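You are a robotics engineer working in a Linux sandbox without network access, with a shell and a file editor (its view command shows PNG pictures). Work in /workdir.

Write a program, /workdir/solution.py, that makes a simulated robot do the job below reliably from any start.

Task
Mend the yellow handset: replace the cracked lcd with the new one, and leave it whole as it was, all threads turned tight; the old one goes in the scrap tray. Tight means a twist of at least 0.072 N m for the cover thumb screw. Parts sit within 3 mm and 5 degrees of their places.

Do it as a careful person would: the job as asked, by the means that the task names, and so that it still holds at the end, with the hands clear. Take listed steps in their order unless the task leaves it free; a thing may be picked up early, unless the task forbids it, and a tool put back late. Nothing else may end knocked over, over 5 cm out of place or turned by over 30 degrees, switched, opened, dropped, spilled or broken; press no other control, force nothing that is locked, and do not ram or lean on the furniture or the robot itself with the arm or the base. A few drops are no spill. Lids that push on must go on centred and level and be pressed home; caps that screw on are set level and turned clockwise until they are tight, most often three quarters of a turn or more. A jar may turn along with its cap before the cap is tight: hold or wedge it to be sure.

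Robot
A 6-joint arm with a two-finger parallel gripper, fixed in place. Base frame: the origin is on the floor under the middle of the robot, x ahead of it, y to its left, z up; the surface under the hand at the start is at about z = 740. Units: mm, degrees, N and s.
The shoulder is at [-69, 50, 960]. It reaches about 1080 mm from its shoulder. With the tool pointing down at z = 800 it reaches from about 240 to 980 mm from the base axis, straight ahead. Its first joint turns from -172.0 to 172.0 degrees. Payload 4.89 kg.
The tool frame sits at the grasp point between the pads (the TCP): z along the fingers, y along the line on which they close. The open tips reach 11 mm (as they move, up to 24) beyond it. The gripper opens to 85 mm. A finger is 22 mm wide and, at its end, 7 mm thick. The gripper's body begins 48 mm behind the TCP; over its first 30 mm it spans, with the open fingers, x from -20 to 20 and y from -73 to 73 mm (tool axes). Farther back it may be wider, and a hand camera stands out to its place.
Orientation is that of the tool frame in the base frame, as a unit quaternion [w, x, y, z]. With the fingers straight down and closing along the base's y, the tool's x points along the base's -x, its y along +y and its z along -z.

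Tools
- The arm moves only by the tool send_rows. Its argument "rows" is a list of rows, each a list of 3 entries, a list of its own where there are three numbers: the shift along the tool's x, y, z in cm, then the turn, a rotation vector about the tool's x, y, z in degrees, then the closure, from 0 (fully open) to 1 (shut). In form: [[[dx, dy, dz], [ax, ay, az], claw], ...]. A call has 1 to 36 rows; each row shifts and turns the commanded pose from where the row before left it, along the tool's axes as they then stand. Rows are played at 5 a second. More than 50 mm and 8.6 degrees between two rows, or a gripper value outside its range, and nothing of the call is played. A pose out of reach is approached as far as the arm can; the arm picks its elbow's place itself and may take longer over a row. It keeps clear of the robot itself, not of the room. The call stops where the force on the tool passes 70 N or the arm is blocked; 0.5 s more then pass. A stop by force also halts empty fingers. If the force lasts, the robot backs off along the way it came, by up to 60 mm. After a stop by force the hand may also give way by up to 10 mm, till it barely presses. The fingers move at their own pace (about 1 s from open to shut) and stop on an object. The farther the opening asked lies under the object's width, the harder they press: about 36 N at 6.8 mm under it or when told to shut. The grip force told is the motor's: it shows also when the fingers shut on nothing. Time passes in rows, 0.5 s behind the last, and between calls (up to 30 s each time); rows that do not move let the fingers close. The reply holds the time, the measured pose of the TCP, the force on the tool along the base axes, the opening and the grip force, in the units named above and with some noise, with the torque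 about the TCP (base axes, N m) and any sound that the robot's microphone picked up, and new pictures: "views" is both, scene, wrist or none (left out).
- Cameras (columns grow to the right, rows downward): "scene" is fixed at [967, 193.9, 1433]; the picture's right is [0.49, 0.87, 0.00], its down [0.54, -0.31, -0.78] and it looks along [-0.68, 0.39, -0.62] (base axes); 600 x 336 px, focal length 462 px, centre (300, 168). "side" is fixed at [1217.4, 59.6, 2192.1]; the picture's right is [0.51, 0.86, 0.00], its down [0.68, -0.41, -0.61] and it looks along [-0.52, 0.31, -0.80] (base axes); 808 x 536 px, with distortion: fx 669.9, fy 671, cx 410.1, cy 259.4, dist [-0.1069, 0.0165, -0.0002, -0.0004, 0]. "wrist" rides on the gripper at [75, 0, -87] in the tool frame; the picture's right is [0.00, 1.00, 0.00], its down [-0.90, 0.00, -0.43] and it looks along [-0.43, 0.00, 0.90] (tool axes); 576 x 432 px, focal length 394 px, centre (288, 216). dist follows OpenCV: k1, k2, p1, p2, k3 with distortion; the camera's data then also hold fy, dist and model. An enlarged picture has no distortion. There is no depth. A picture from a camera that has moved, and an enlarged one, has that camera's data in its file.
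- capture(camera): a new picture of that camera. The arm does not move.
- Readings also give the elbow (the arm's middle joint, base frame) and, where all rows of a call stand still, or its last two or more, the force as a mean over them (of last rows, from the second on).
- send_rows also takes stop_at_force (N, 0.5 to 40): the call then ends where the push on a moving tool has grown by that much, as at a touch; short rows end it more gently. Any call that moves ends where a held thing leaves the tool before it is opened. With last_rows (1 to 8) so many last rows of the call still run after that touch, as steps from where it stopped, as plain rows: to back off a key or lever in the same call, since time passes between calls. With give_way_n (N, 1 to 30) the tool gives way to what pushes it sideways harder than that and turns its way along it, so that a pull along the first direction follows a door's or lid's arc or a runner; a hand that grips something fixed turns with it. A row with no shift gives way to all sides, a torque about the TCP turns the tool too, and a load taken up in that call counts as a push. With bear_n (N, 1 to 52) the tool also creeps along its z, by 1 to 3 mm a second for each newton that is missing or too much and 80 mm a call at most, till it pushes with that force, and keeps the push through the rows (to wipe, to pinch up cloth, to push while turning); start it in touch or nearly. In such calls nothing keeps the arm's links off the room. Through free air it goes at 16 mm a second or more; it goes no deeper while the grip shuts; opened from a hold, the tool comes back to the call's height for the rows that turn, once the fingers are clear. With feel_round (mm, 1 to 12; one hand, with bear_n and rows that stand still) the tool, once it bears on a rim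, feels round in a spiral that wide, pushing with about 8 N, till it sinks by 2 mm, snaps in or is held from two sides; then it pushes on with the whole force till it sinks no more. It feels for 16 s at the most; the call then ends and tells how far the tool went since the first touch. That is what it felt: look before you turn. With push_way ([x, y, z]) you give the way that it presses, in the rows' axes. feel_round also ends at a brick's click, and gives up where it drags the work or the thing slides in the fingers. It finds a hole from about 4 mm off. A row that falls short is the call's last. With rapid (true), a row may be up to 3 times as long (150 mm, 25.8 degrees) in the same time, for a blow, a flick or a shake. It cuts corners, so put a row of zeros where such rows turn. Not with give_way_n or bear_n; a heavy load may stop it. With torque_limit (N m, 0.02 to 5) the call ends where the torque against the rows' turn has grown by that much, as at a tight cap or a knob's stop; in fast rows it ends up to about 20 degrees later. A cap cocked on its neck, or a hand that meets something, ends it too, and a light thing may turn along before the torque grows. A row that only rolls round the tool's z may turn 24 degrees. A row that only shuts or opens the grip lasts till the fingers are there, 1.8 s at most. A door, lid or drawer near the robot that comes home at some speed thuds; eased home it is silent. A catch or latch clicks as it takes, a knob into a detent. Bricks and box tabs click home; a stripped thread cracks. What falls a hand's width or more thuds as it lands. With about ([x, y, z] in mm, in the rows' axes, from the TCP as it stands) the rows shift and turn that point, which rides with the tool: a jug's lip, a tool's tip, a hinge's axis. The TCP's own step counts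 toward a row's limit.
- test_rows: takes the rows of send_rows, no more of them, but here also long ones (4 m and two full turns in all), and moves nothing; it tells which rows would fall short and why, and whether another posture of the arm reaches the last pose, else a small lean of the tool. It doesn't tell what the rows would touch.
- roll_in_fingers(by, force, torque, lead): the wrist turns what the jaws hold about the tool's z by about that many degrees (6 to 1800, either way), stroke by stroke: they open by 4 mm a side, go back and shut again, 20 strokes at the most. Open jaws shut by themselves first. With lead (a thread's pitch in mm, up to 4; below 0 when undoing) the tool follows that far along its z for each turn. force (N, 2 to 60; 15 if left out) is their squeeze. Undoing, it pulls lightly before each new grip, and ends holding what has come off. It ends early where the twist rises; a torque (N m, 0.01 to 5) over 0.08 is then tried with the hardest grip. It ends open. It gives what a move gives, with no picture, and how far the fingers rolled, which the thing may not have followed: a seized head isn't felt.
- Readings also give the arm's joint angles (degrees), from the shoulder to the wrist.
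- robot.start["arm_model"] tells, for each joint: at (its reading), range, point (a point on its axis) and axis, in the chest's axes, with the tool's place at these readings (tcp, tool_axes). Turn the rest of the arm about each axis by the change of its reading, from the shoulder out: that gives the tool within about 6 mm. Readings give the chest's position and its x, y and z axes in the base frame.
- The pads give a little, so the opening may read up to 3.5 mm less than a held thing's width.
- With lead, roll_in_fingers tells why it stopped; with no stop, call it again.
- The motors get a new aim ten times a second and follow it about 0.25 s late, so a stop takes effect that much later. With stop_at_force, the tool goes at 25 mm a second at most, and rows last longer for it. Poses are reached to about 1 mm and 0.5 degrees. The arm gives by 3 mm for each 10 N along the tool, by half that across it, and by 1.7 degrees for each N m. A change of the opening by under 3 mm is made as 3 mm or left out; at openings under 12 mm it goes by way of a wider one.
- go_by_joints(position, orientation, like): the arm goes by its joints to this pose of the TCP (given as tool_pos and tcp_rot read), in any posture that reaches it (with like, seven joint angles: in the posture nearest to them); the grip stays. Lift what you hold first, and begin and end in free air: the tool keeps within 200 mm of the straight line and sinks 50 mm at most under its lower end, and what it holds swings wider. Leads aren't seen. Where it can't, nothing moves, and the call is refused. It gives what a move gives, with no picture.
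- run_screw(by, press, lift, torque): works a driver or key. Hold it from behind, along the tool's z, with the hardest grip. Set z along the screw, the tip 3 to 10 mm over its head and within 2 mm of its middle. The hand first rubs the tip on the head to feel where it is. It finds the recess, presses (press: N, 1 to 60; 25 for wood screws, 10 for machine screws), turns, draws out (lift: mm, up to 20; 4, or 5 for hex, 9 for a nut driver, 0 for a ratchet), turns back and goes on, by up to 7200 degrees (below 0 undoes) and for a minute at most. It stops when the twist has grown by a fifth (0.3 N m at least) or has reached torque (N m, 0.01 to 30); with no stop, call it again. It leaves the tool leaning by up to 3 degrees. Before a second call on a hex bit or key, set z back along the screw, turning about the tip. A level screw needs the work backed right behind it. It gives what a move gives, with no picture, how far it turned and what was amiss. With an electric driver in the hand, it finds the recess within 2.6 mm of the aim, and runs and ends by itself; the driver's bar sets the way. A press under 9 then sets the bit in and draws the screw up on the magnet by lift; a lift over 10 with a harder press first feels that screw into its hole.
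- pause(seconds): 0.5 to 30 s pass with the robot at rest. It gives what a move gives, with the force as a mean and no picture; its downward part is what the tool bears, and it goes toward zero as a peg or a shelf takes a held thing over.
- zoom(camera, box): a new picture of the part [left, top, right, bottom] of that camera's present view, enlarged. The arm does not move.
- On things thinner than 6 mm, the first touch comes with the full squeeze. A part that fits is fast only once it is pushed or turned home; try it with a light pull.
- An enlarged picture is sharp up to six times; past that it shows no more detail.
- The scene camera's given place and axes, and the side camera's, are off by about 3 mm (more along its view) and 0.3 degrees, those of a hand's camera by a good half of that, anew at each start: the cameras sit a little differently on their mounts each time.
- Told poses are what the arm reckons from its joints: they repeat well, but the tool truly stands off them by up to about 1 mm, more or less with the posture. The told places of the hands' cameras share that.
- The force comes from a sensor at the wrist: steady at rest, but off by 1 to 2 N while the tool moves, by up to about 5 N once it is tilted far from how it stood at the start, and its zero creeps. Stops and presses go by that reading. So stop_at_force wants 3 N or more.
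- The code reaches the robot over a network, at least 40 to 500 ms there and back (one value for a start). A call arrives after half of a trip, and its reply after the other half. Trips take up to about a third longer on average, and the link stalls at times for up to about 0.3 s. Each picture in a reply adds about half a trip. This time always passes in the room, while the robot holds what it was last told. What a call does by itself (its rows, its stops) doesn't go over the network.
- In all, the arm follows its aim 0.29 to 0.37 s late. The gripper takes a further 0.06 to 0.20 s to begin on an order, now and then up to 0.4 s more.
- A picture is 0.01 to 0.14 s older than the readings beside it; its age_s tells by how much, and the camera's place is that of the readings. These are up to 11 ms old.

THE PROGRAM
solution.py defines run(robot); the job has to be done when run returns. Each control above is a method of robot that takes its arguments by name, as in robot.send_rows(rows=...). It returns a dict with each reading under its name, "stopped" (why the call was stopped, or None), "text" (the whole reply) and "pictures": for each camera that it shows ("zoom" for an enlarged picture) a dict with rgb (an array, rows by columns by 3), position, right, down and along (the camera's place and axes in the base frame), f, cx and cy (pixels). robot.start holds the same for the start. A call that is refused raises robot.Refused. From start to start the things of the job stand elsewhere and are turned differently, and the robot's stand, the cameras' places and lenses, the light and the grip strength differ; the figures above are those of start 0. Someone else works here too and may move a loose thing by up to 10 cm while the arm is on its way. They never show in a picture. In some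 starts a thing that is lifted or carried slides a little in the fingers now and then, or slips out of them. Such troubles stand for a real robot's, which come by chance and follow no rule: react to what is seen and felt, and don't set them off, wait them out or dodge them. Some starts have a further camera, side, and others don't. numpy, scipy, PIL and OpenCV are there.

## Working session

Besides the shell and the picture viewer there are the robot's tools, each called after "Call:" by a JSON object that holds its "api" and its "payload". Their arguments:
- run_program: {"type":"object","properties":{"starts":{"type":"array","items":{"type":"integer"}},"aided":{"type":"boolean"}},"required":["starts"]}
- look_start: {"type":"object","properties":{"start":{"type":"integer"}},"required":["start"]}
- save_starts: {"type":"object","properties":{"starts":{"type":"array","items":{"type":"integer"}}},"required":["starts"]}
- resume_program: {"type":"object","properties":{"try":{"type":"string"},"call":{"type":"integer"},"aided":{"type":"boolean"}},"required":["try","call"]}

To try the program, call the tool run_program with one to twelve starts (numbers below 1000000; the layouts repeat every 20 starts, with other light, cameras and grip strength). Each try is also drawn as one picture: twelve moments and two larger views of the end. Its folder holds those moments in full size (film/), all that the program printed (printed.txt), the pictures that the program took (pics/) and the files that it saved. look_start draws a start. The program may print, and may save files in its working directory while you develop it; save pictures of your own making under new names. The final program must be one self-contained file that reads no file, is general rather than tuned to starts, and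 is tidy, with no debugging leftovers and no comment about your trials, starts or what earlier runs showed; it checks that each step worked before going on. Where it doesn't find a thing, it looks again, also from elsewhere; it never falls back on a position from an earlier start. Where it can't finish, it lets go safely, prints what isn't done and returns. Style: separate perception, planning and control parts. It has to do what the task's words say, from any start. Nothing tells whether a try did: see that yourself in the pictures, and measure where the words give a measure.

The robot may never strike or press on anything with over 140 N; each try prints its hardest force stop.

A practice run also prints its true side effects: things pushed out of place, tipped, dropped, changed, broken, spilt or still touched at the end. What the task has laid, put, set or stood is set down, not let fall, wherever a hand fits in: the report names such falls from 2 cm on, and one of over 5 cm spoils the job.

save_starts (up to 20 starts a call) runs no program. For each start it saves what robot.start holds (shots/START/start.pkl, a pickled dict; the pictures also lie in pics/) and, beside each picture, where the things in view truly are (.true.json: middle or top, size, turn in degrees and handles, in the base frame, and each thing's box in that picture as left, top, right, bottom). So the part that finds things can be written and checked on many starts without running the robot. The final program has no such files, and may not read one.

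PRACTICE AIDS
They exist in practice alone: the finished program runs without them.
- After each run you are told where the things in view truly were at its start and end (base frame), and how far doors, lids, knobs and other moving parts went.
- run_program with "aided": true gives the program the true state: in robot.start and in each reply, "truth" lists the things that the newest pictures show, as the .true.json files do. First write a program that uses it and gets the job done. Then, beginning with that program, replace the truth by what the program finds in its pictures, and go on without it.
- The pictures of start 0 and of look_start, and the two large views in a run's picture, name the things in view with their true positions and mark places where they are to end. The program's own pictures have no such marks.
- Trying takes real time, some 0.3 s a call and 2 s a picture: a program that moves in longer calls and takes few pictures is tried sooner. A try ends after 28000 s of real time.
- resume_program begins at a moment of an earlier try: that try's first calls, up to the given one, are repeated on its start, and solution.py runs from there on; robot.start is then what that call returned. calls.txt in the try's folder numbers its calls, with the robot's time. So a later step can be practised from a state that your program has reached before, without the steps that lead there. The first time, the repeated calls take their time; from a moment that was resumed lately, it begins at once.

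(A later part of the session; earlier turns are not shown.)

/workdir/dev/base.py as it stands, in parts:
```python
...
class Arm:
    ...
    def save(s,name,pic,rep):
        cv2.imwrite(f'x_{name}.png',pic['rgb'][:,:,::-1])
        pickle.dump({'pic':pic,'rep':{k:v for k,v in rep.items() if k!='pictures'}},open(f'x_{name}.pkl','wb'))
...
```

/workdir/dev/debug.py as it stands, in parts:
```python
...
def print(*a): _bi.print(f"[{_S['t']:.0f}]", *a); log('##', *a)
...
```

```bash
cd /workdir; md5sum solution.py; cat dev/src/[a-z]_*.py | md5sum; ls -d runs/055_*; ls runs/055_start152; grep -nE "open\(|pickle|truth|debug|TODO|imwrite|save\(" solution.py; awk 'length>120{print FNR}' solution.py; sed -n 1,40p solution.py; for d in runs/055_*; do echo "$d: $(grep -c . $d/printed.txt) lines, slips $(grep -c slipped $d/printed.txt)"; done
```

```text
25f79b2f8ffdff5df38f57158225cf84  solution.py
25f79b2f8ffdff5df38f57158225cf84  -
runs/055_start143
runs/055_start144
runs/055_start145
runs/055_start146
runs/055_start147
runs/055_start148
runs/055_start149
runs/055_start150
runs/055_start151
runs/055_start152
runs/055_start153
runs/055_start154
calls.txt
film
film.png
pics
printed.txt
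solution.py
1070:    def ways_into_open(self, thing):
1107:        for cost, heading, way in self.ways_into_open(thing):
"""Replace the cracked LCD of the yellow handset.

The two thumb screws go into their stand; back cover, chassis and main board are laid on free
spots of the table; the old LCD goes into the scrap tray and the new one into its pocket; then
all is put back in reverse order and the screws are tightened.

Units are mm, degrees, N and N m. A pose is a 4 x 4 matrix in the base frame. A thing's frame
has its origin in the middle of its underside, with x along its length.
"""
import itertools
from collections import namedtuple
from contextlib import suppress
from dataclasses import dataclass, replace
from functools import cached_property, lru_cache

import cv2
import numpy as np
from scipy.spatial.transform import Rotation


class Setback(Exception):
    """A step went wrong in a way that another attempt may put right."""


class Failure(Exception):
    """The job cannot go on."""


# ======================================================================================
# Geometry
# ======================================================================================

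def shift(x=0.0, y=0.0, z=0.0):
    pose = np.eye(4)
    pose[:3, 3] = x, y, z
    return pose


def spin(x=0.0, y=0.0, z=0.0):
    pose = np.eye(4)
runs/055_start143: 1 lines, slips 0
runs/055_start144: 1 lines, slips 0
runs/055_start145: 6 lines, slips 0
runs/055_start146: 2 lines, slips 0
runs/055_start147: 2 lines, slips 1
runs/055_start148: 1 lines, slips 0
runs/055_start149: 1 lines, slips 0
runs/055_start150: 1 lines, slips 0
runs/055_start151: 4 lines, slips 0
runs/055_start152: 4 lines, slips 3
runs/055_start153: 1 lines, slips 0
runs/055_start154: 1 lines, slips 0
```

View /workdir/runs/055_start152/film.png

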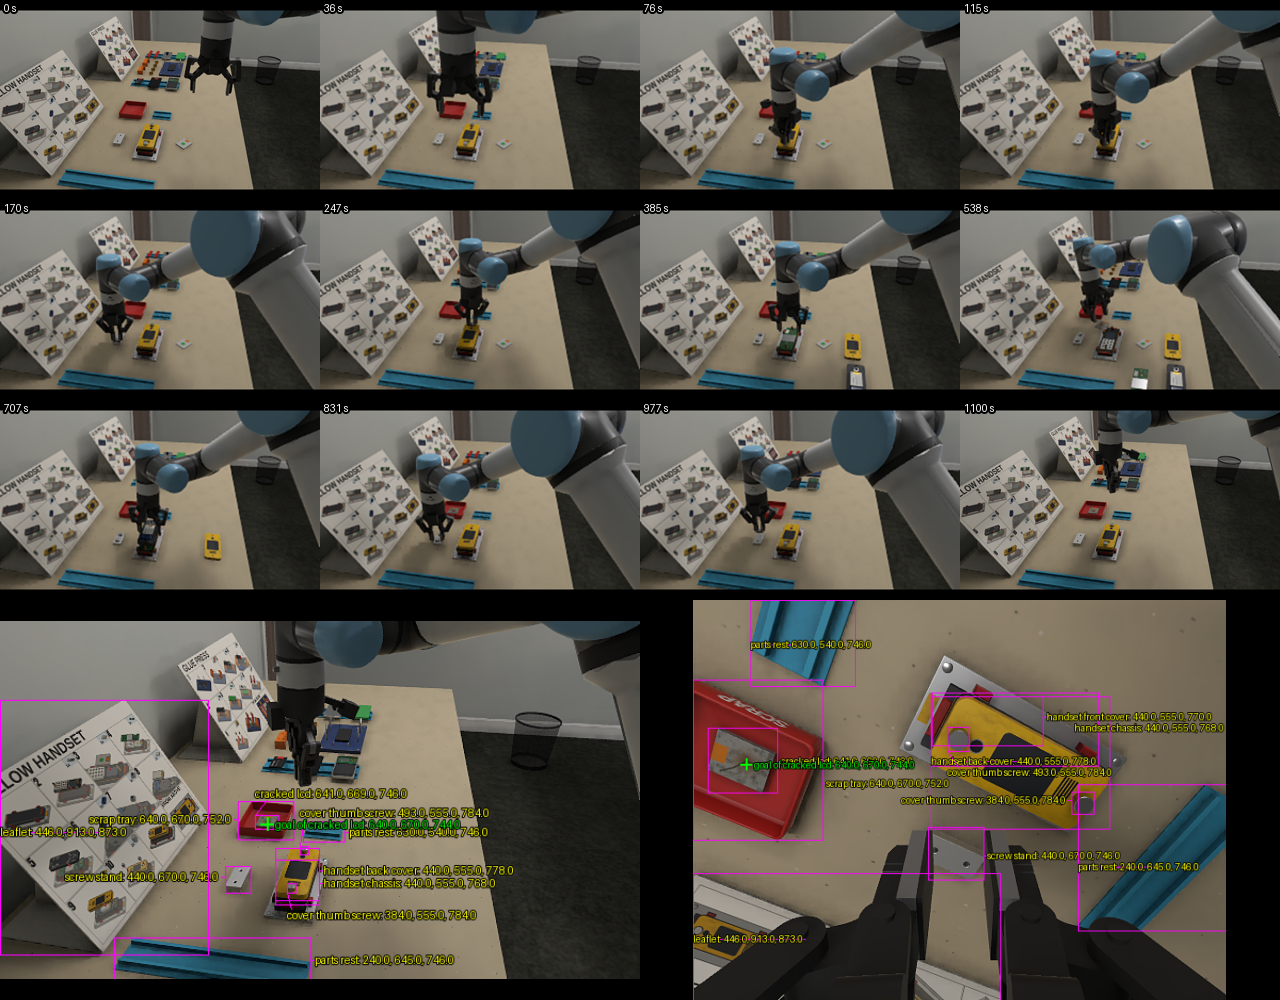

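```bash
cd /workdir; tail -n 32 runs/055_start152/calls.txt | cut -c1-260; ls runs/055_start152/pics | tail -5; cat dev/src/e_control.py | sed -n 1,181p
```

```text
441 1041.0 s send_rows
442 1042.3 s send_rows
443 1046.1 s send_rows
444 1047.6 s send_rows
445 1051.8 s send_rows
446 1053.1 s send_rows
447 1056.9 s send_rows
448 1058.2 s send_rows
449 1062.5 s send_rows
450 1063.8 s send_rows
451 1067.5 s send_rows
452 1068.9 s send_rows
453 1072.3 s send_rows
454 1073.5 s send_rows
455 1075.7 s send_rows
456 1076.7 s send_rows
457 1077.8 s pause
458 1078.9 s pause
459 1080.0 s pause
460 1081.4 s send_rows
461 1082.4 s send_rows
462 1083.3 s send_rows
463 1084.3 s send_rows
464 1085.7 s send_rows
465 1087.4 s send_rows
466 1088.8 s send_rows
467 1090.4 s send_rows
468 1094.4 s send_rows
469 1095.6 s send_rows
470 1096.7 s send_rows
471 1098.0 s send_rows
472 1099.8 s send_rows
395_wrist.png
460_wrist.json
460_wrist.png
462_wrist.json
462_wrist.png
# ======================================================================================
# Control
# ======================================================================================

# Paces, in mm a row.
BRISK, STEADY, SLOW, CREEP = 45.0, 20.0, 4.0, 1.0

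# How close the arm is to get, in mm.
ROUGHLY, CLOSELY = 2.0, 1.0

# Sideways offsets to try, one after another, where something catches.
DITHER = [(radius * np.cos(angle), radius * np.sin(angle))
          for radius, count in ((0, 1), (0.7, 5), (1.4, 7))
          for angle in np.arange(count) * 2 * np.pi / count + radius]


class Dropped(Setback):
    """What the fingers held has left them."""


class Arm:
    """Moves the arm by rows. These are relative, so it keeps track of the pose it has asked for."""

    def __init__(self, robot):
        self.robot = robot
        self.holding = None     # the width of what is in the fingers
        self.popped = False     # whether something was heard to come out of its clips
        self.note(robot.start)
        self.kinematics = Kinematics(robot.start, self.tool)
        self.aim = self.tool
        self.claw = 1 - min(self.gap, FULL_GAP) / FULL_GAP

    def note(self, reply):
        w, x, y, z = reply["tcp_rot"]
        self.reply, self.tool = reply, shift(*reply["tool_pos"])
        self.tool[:3, :3] = Rotation.from_quat([x, y, z, w]).as_matrix()
        self.gap, self.joints = reply["finger_gap"], np.array(reply["joint angles"])
        self.popped |= "heard: pop" in reply["text"]
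        return reply["stopped"]

    def row_to(self, pose):
        """Move the aim to a pose by one row, rounded as the arm rounds it."""
        step = inv(self.aim) @ pose
        move, turn = (place_of(step) / 10).round(2), turn_of(step).round(1)
        self.aim = self.aim @ shift(*(10 * move)) @ spin(*turn)
        return [move.tolist(), turn.tolist(), self.claw]

    def follow(self, poses, **options):
        """Play a row to each pose in turn; returns why the arm stopped, if it did."""
        for first in range(0, len(poses), 36):
            rows = [self.row_to(pose) for pose in poses[first:first + 36]]
            stopped = self.note(self.robot.send_rows(rows=rows, **options))
            if stopped:
                self.aim = self.tool
            if self.holding and self.gap < self.holding - 4:
                self.holding = None
                raise Dropped("it slipped out of the fingers")
            if stopped:
                return stopped
        return None

    def picture(self):
        """A picture from the hand camera, together with a fresh reading of the tool's pose."""
        self.follow([self.aim], views="wrist")
        return self.reply["pictures"]["wrist"]

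    def way_to(self, target, pace, start=None):
        """Poses along the straight way, turning the way round that the last joint allows."""
        start = self.aim if start is None else start
        (lean, yaw), (last_lean, last_yaw) = lean_and_yaw(start), lean_and_yaw(target)
        turn = wrap(last_yaw - yaw)
        if abs(turn) > 3:
            here, there = self.kinematics.solve(start), self.kinematics.solve(target)
            if there is None:
                raise Setback("a pose is out of reach")
            change = there - (self.joints if here is None else here)
            turn += 360 * round((change[0] - change[6] - turn) / 360)
        first = np.r_[place_of(start), lean]
        step = np.r_[place_of(target), last_lean] - first
        count = int(max(np.linalg.norm(step[:3]) / pace, (abs(turn) + np.linalg.norm(step[3:])) / 8.4)) + 1
        return [nudge(first + share * step) @ spin(z=yaw + share * turn) @ DOWN
                for share in np.arange(1, count + 1) / count]

    def go(self, *targets, pace=BRISK, within=ROUGHLY):
        """Go through free air to each target in turn, and make up for falling short of the last."""
        for _ in range(4):
            way = [self.aim]
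            for target in targets:
                way += self.way_to(target, pace, way[-1])
            stopped = self.follow(way[1:])
            if stopped:
                raise Setback(f"the arm was stopped on its way ({stopped})")
            rest = inv(self.tool) @ way[-1]
            miss = max(np.linalg.norm(place_of(rest)), 1.5 * np.linalg.norm(turn_of(rest)))
            if miss < within:
                return
            self.aim, targets = self.tool, targets[-1:]
        if miss > ROUGHLY:
            raise Setback("the arm does not get to where it is sent")

    def rise(self, height, pace=STEADY):
        self.go(raised(self.aim, height), pace=pace)

    def feel(self, move, force, creep=6.0):
        """Shift by a vector, the last part of it at a creep. True if something was touched."""
        length = np.linalg.norm(move)
        start, unit = self.aim, np.array(move) / length
        middle = shift(*(unit * max(0.0, length - creep))) @ start
        way = self.way_to(middle, SLOW) + self.way_to(shift(*move) @ start, CREEP, middle)
        if not self.follow(way, stop_at_force=force):
            return False
        on_line = shift(*(unit * ((place_of(self.tool) - place_of(start)) @ unit))) @ start
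        if np.linalg.norm(place_of(on_line) - place_of(self.tool)) < 2.5:
            self.aim = on_line
        return True

    def lower_to(self, height, force, creep=6.0):
        return self.feel((0, 0, min(height - self.aim[2, 3], -0.5)), force, creep)

    def draw_up_to(self, height):
        """Draw the load straight up; where it catches, try again a little to the side."""
        line = self.aim
        for x, y in DITHER:
            if x or y:
                self.follow([shift(x, y, 0) @ at_height(line, self.aim[2, 3] - 0.5)])
            if not self.feel((0, 0, max(0.5, height - self.aim[2, 3])), force=4.5, creep=40):
                return True
        return False

    def feel_in(self, target):
        """Lower the load into a close fit; where it meets a rim, try again a little to the side.
        True if it came to rest with the tool at the target's height."""
        above, height = self.aim[2, 3], target[2, 3]
        for x, y in DITHER[:1] + DITHER:
            self.go(shift(x, y, 0) @ at_height(target, above), pace=SLOW, within=CLOSELY)
            if not self.lower_to(height - 6, force=4, creep=40):
                return False
            if self.tool[2, 3] < height + 1.9:
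                return True
            above = self.tool[2, 3] + 2.5
            self.go(at_height(self.aim, above))
        return False

    def press(self, force, way=(0, 0, 0)):
        """Bear on what the tool touches, and keep bearing on it along a way."""
        self.follow([self.aim] * 10 + self.way_to(shift(*way) @ self.aim, 2 * CREEP), bear_n=force)
        self.aim = self.tool

    def jaws(self, gap):
        self.holding = None
        self.claw = float(np.clip(1 - gap / FULL_GAP, 0, 1))
        self.follow([self.aim])

    def grasp(self, width, squeeze, within=2.5):
        """Shut the fingers to squeeze mm under a thing's width. True if they found it."""
        self.jaws(width - squeeze)
        if abs(self.gap - width) < within:
            self.holding = self.gap
        return self.holding is not None

    def roll_to(self, angle, lead=0.0, **options):
        """Turn the last joint to an angle, advancing by lead mm for each turn clockwise as seen
        from above. True if something stopped it."""
        turn = angle - self.joints[6]
        turns = np.linspace(0, turn, int(abs(turn) / 23) + 2)[1:]
        way = [self.aim @ shift(z=lead * by / 360) @ spin(z=by) for by in turns]
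        return bool(self.follow(way, rapid=bool(abs(turn) > 8.4), **options))

    @property
    def twist(self):
        """The torque on the tool about the vertical."""
        return self.reply["torque"][2]

    def resting_twist(self):
        readings = []
        for _ in range(3):
            self.note(self.robot.pause(seconds=0.5))
            readings.append(self.twist)
        return float(np.mean(readings))
```

```bash
cd /workdir; python - <<'EOF'
from PIL import Image, ImageDraw
import glob
fs=sorted(glob.glob('runs/055_*/film.png'))
out=Image.new('RGB',(4*400,3*324))
for i,f in enumerate(fs):
    im=Image.open(f).convert('RGB').crop((693,600,1226,1000)).resize((400,300))
    out.paste(im,((i%4)*400,(i//4)*324+24)); ImageDraw.Draw(out).text(((i%4)*400+5,(i//4)*324+6),f.split('/')[1])
out.save('dev/ends_055.png')
EOF
```

```text
(no output)
```

View /workdir/dev/ends_055.png

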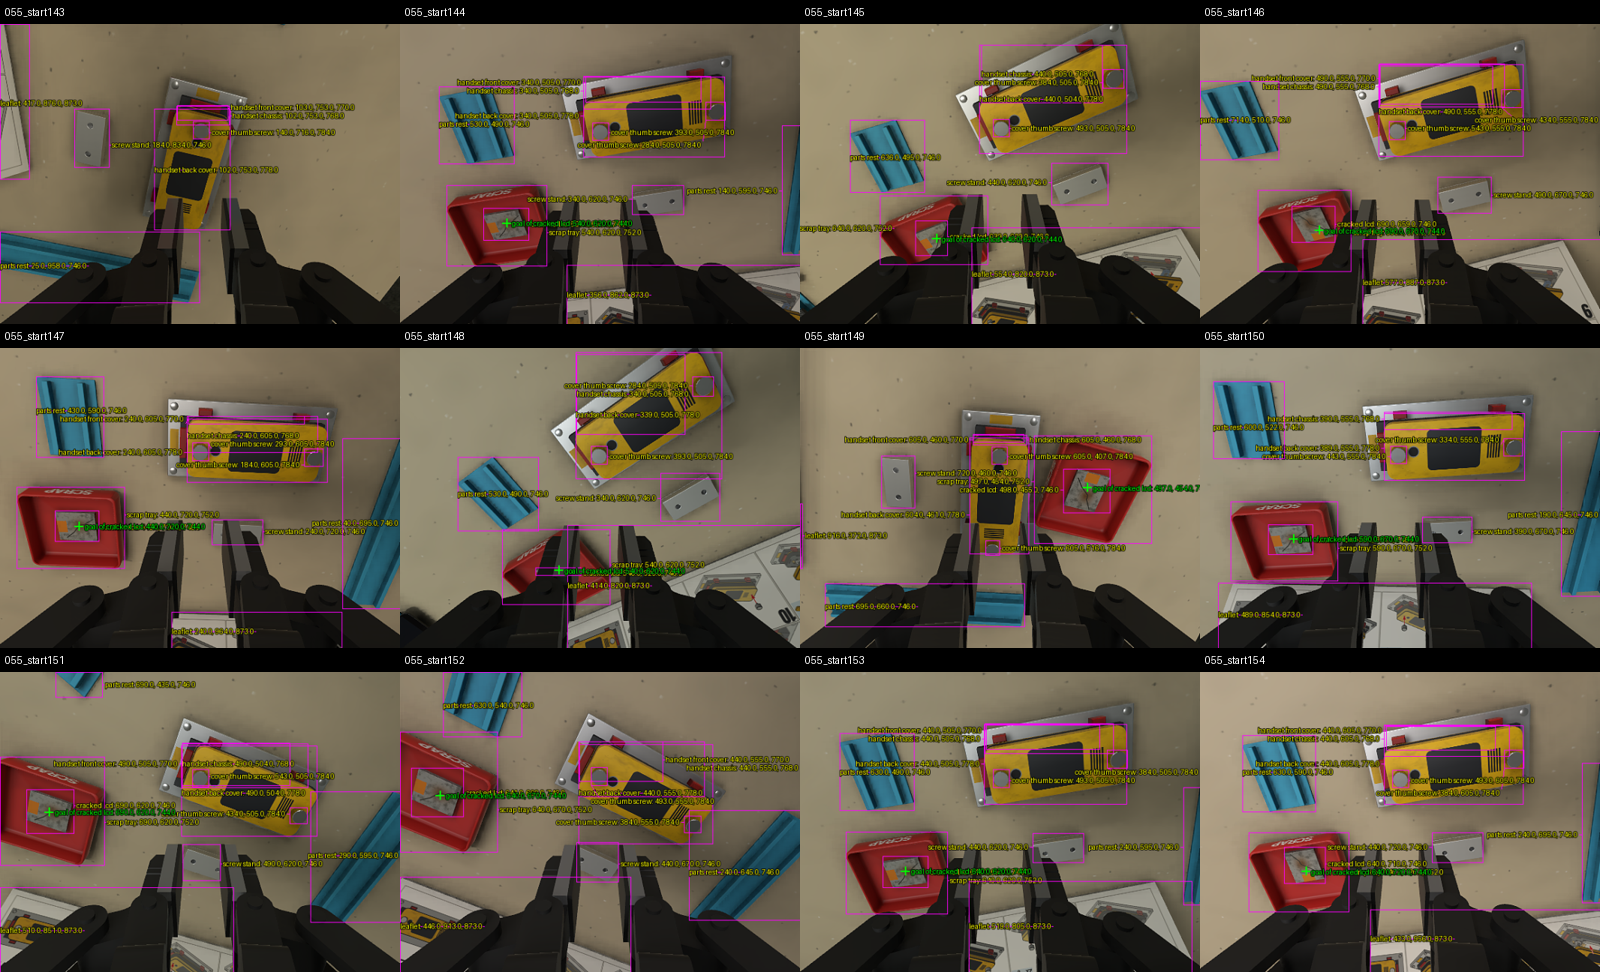

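```bash
cd /workdir; for d in runs/055_*; do python - "$d" <<'EOF'
import sys,re
k=[l.split()[-1] for l in open(sys.argv[1]+'/calls.txt') if re.match(r'\s*\d+ ',l)]
s=''.join('p' if x=='pause' else 's' if x=='send_rows' else 'o' for x in k)
print(sys.argv[1],[len(m) for m in re.findall(r'ppp(s+)',s)])
EOF
done; cat dev/debug.py | head -70
```

```text
runs/055_start143 [64, 13]
runs/055_start144 [61, 18]
runs/055_start145 [65, 19]
runs/055_start146 [58, 18]
runs/055_start147 [71, 18]
runs/055_start148 [78, 21]
runs/055_start149 [65, 14]
runs/055_start150 [63, 17]
runs/055_start151 [61, 13]
runs/055_start152 [66, 13]
runs/055_start153 [69, 17]
runs/055_start154 [64, 18]


# ---------------------------------------------------------------- development hooks
import pickle as _pk, builtins as _bi, traceback as _tb
np.set_printoptions(precision=2, suppress=True, linewidth=200)
_LOG = open('log.txt', 'w'); _S = {'n': 0, 't': 0, 'truth': {}, 'calls': 0, 'step': 0}
_ALL = (COVER, CHASSIS, BOARD, NEW_LCD, OLD_LCD, STAND, TRAY, SHORT_REST, LONG_REST, *SCREWS, NEW_LCD.reverse, OLD_LCD.reverse)
def log(*a): _bi.print(f"[{_S['t']:6.1f} c{_S['calls']}]", *a, file=_LOG, flush=True)
def print(*a): _bi.print(f"[{_S['t']:.0f}]", *a); log('##', *a)
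def _show(T):
    r = turn_of(spin(z=-yaw_of(T)) @ (T if T[2, 2] > 0 else T @ DOWN)); return f"{place_of(T)} y{yaw_of(T):.2f} t{r[0]:.1f},{r[1]:.1f}"
class _Robot:
    def __init__(s, r): s.r = r; s.start = r.start; s.Refused = r.Refused
    def __getattr__(s, k):
        f = getattr(s.r, k)
        def g(**kw):
            if k == 'send_rows' and _S.get('light'): kw = dict(kw)
            rep = f(**kw); _S['calls'] += 1; _S['t'] = rep.get('t', _S['t']); _S['rep'] = rep
            if rep.get('truth') and k != 'zoom': _S['screws'] = [t for t in rep['truth'] if 'thumb screw' in t['name']]
            if 'tool_pos' in rep:
                ex = [l for l in rep['text'].split('\n') if not l.startswith(('t:', 'tool_pos', 'tcp_rot', 'wrist_force', 'torque:', 'finger_', 'elbow', 'chest', 'joint', 'mean force'))]
                _S['line'] = f"    {k}{len(kw.get('rows', []))} { {a: b for a, b in kw.items() if a not in ('rows', 'push_way') and b} or ''} j6={rep['joint angles'][6]} F={rep['wrist_force']} Tz={rep['torque'][2]} gap={rep['finger_gap']} ff={rep['finger_force']} " + ' '.join(ex)
                if k != 'send_rows': log(_S.pop('line'))
            return rep
        return g
_follow = Arm.follow
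def _f(self, poses, **o):
    r = None
    for i in range(0, len(poses), 36):
        try: r = _follow(self, poses[i:i + 36], **o)
        finally:
            last = poses[i:i + 36][-1]
            if 'views' not in o or self.reply['stopped']: log(f"p={place_of(self.tool).round(1)} e={(place_of(self.tool) - place_of(last)).round(1)} {wrap(yaw_of(self.tool) - yaw_of(last)):.1f}", _S.pop('line', ''))
        if r: break
    return r
Arm.follow = _f
_view = Cameras.view; _enl = Cameras.enlarged
Cameras.enlarged = lambda self, *a: _v(self, 'zoom', a)
def _v(self, camera='wrist', a=None):
    v = _enl(self, *a) if a else _view(self, camera); _S['n'] += 1; rep = _S['rep']; pic = rep['pictures'][camera]; n = f"v{_S['n']:03d}"
    job = _S['job']; b = job.bench
    _pk.dump(dict(pic=pic, truth=rep.get('truth'), pose=v.pose, tint=v.tint, clear=np.packbits(v.clear), gap=self.arm.gap, tool=v.tool, mount=self.mount, point=a and a[1].mean(0), places=a and a[1], screws=b and [b.poses[s] for s in SCREWS], known=dict(_S['truth']), true_screws=_S.get('screws'),
                  handset=b and b.handset, poses=b and {t.name: p for t, p in b.poses.items()}, load=job.load and (job.load.name, job.held)), open(n + '.pkl', 'wb'))
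    for t in rep.get('truth') or []: _S['truth'][t['name']] = t
    v.name = n; log('  view', n, camera); return v
Cameras.view = _v
_NAMES = {'back cover': 'handset back cover', 'chassis': 'handset chassis', 'new LCD': 'new lcd', 'screw stand': 'screw stand', 'scrap tray': 'scrap tray', 'main board': 'main board', 'old LCD': 'cracked lcd'}
def _truth(thing):
    for k, t in _S['truth'].items():
        if _NAMES.get(thing.name, '?') in k: return f"truth {t.get('centre')} y{t.get('yaw')} t{t.get('tilt')}"
    return ''
_fit = fit
def fit(thing, guess, views, slack, *a, **k):
    f = _fit(thing, guess, views, slack, *a, **k)
    log(f"      fit {thing.name} {[getattr(v,'name','') for v in views]} {_show(f.pose)} sup {f.support:.2f} seen {f.seen:.2f}"); return f
def _scr(p): return f"{apply(p, (0, 0, 8))} slant {slant_of(p):.0f} heading {yaw_of(p):.0f}"
def _trs(): return str([(t['centre'], t['tilt']) for t in _S.get('screws', [])])
_seek = seek_screw; _fits = fit_screw
def seek_screw(view, centres):
    f = _seek(view, centres); log(f"      seek {view.name} {f.score:.2f} {f.centre} {f.axis}" + (" NEAR" if any(np.linalg.norm((centres - t['centre'])[:, :2], axis=1).min() < 1 for t in _S.get('screws', [])) else "")); return f
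def fit_screw(views, rough):
    f = _fits(views, rough); log(f"      FITSCREW {[v.name for v in views]} {f[0]:.2f} {_scr(f[1])} truth {_trs()}"); return f
_turn = Bench.plan_turn
def _pt(self, screw, hole):
    r = _turn(self, screw, hole)
    log('  PLAN', r and f"pick lean {tilt_of(r[0] @ r[1].tool):.0f} place lean {tilt_of(r[2] @ r[1].tool):.0f} {_scr(r[2])}"); return r
Bench.plan_turn = _pt
def _wrap(cls, name):
    f = getattr(cls, name)
    def g(self, *a, **k):
```

```bash
cd /workdir; python - <<'EOF'
import glob,re,os
for d in sorted(glob.glob('runs/055_*')):
    rows=[l.split() for l in open(d+'/calls.txt') if re.match(r'\s*\d+ ',l)]
    n=[int(r[0]) for r in rows]; k=[r[-1] for r in rows]
    pics=sorted({int(os.path.basename(p).split('_')[0]) for p in glob.glob(d+'/pics/*.png')})
    ends=[n[i] for i in range(2,len(k)) if k[i-2:i+1]==['pause']*3]
    print(d,'calls from start of tightening to next picture / end:',[min([p for p in pics if p>e]+[n[-1]])-e for e in ends],'last pic',pics[-1],'last call',n[-1])
EOF
```

```text
runs/055_start143 calls from start of tightening to next picture / end: [1, 2] last pic 420 last call 429
runs/055_start144 calls from start of tightening to next picture / end: [1, 5] last pic 413 last call 424
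runs/055_start145 calls from start of tightening to next picture / end: [1, 7] last pic 510 last call 520
runs/055_start146 calls from start of tightening to next picture / end: [1, 2] last pic 422 last call 435
runs/055_start147 calls from start of tightening to next picture / end: [2, 1] last pic 437 last call 452
runs/055_start148 calls from start of tightening to next picture / end: [2, 21] last pic 428 last call 458
runs/055_start149 calls from start of tightening to next picture / end: [2, 3] last pic 413 last call 422
runs/055_start150 calls from start of tightening to next picture / end: [2, 4] last pic 414 last call 427
runs/055_start151 calls from start of tightening to next picture / end: [2, 4] last pic 463 last call 470
runs/055_start152 calls from start of tightening to next picture / end: [1, 1] last pic 462 last call 472
runs/055_start153 calls from start of tightening to next picture / end: [2, 17] last pic 429 last call 447
runs/055_start154 calls from start of tightening to next picture / end: [1, 4] last pic 429 last call 441
```

```bash
cd /workdir; python - <<'EOF'
import glob,re,numpy as np
for d in sorted(glob.glob('runs/055_*')):
    rows=[l.split() for l in open(d+'/calls.txt') if re.match(r'\s*\d+ ',l)]
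    t=np.array([float(r[1]) for r in rows]); k=[r[-1] for r in rows]
    for i in [i for i in range(2,len(k)) if k[i-2:i+1]==['pause']*3]:
        print(d[-3:],' '.join(f'{x:.1f}' for x in np.diff(t[i:i+24])))
EOF
```

```text
143 1.4 1.0 0.9 1.0 1.0 1.0 1.0 1.0 1.0 1.0 1.0 1.4 1.6 1.4 1.6 4.2 1.2 5.8 1.1 1.7 1.0 6.2 1.4
143 1.4 1.0 1.0 1.0 1.4 1.4 1.4 1.0 4.2 1.2 1.4 1.4 1.8
144 2.2 1.3 1.4 1.4 1.5 1.4 1.4 1.3 1.8 1.8 1.8 2.2 4.5 1.6 5.1 1.6 2.3 1.4 5.6 1.8 3.3 2.6 1.9
144 1.8 1.7 1.4 1.4 1.5 1.5 1.4 1.3 1.5 1.7 2.0 1.8 2.1 4.6 1.6 1.7 1.8 2.2
145 1.2 0.9 0.9 0.9 0.9 0.9 0.8 1.0 0.9 0.9 0.9 0.9 0.8 1.3 1.3 1.3 1.5 3.8 1.1 3.3 0.9 1.5 0.9
145 1.4 0.9 0.9 0.9 0.9 0.9 0.8 1.0 0.9 0.8 1.3 1.3 1.3 1.5 3.8 1.1 1.4 1.4 1.7
146 1.6 0.9 0.9 0.9 1.3 1.5 1.3 1.6 4.1 1.1 5.3 0.9 1.6 0.9 0.9 4.4 1.3 2.7 2.0 1.3 1.6 1.5 4.3
146 1.3 0.9 0.9 0.9 0.9 0.9 0.9 0.9 0.9 1.3 1.3 1.3 1.6 4.1 1.1 1.1 1.3 1.7
147 1.5 1.0 1.1 1.0 1.2 1.0 1.0 1.0 1.0 1.1 1.0 1.0 1.0 1.1 1.0 1.2 1.5 1.4 1.5 3.9 1.2 3.8 1.1
147 1.6 1.0 1.0 1.1 1.1 1.0 1.0 1.0 1.0 1.2 1.4 1.6 1.6 4.2 1.2 1.5 1.4 1.7
148 1.9 1.3 1.2 1.3 1.2 1.2 1.2 1.3 1.2 1.2 1.3 1.4 1.6 1.7 1.8 4.3 1.5 4.3 1.2 2.1 1.2 5.2 1.6
148 1.8 1.3 1.2 1.3 1.2 1.3 1.3 1.2 1.2 1.3 1.2 1.3 1.6 1.7 1.6 1.9 4.4 1.4 1.7 1.6 2.0
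149 1.6 1.1 1.0 1.1 1.0 1.1 1.0 1.1 1.1 1.1 1.0 1.1 1.2 1.4 1.5 1.8 4.2 1.2 5.7 1.1 1.7 1.1 6.2
149 1.6 1.1 1.0 1.1 1.0 1.3 1.6 1.5 1.7 4.2 1.2 1.3 1.4 1.9
150 1.4 1.0 1.0 1.0 1.0 1.0 1.0 0.9 1.2 1.4 1.4 1.7 4.1 1.2 4.8 1.0 1.7 1.0 1.0 4.7 1.2 2.8 2.2
150 1.6 0.9 1.0 1.0 1.0 1.0 1.1 1.0 1.4 1.6 1.4 1.6 3.9 1.2 1.2 1.4 1.7
151 1.5 0.9 0.9 0.9 0.9 0.9 0.9 0.9 1.5 1.5 1.4 0.9 3.8 1.1 4.3 0.9 1.6 0.9 4.4 1.3 0.9 2.7 2.0
151 1.5 0.9 1.0 0.9 1.3 1.5 1.3 1.5 4.0 1.1 1.3 1.3 1.7
152 1.5 1.0 0.9 1.0 1.0 1.0 0.9 0.9 1.0 1.4 1.3 1.4 1.5 3.9 1.1 4.2 0.9 1.7 0.9 4.6 1.3 2.8 1.9
152 1.4 1.0 0.9 1.0 1.4 1.7 1.4 1.6 4.0 1.2 1.1 1.3 1.8
153 1.7 1.0 1.0 1.0 1.1 1.0 1.0 1.0 1.0 1.0 1.3 1.6 1.4 1.7 3.9 1.2 4.0 1.1 1.7 1.0 1.0 4.9 1.4
153 1.6 1.0 1.0 1.0 1.1 1.0 1.0 1.0 1.5 1.4 1.5 1.7 4.1 1.3 1.2 1.4 1.8
154 1.3 0.9 0.9 0.9 0.9 0.9 1.0 0.9 0.9 0.8 0.9 1.1 1.3 1.5 1.3 1.5 4.1 1.1 4.0 0.9 1.6 0.9 4.8
154 1.3 0.9 0.8 0.9 0.9 0.9 0.9 1.1 0.9 1.3 1.5 1.3 1.5 4.1 1.1 1.1 1.5 1.7
```

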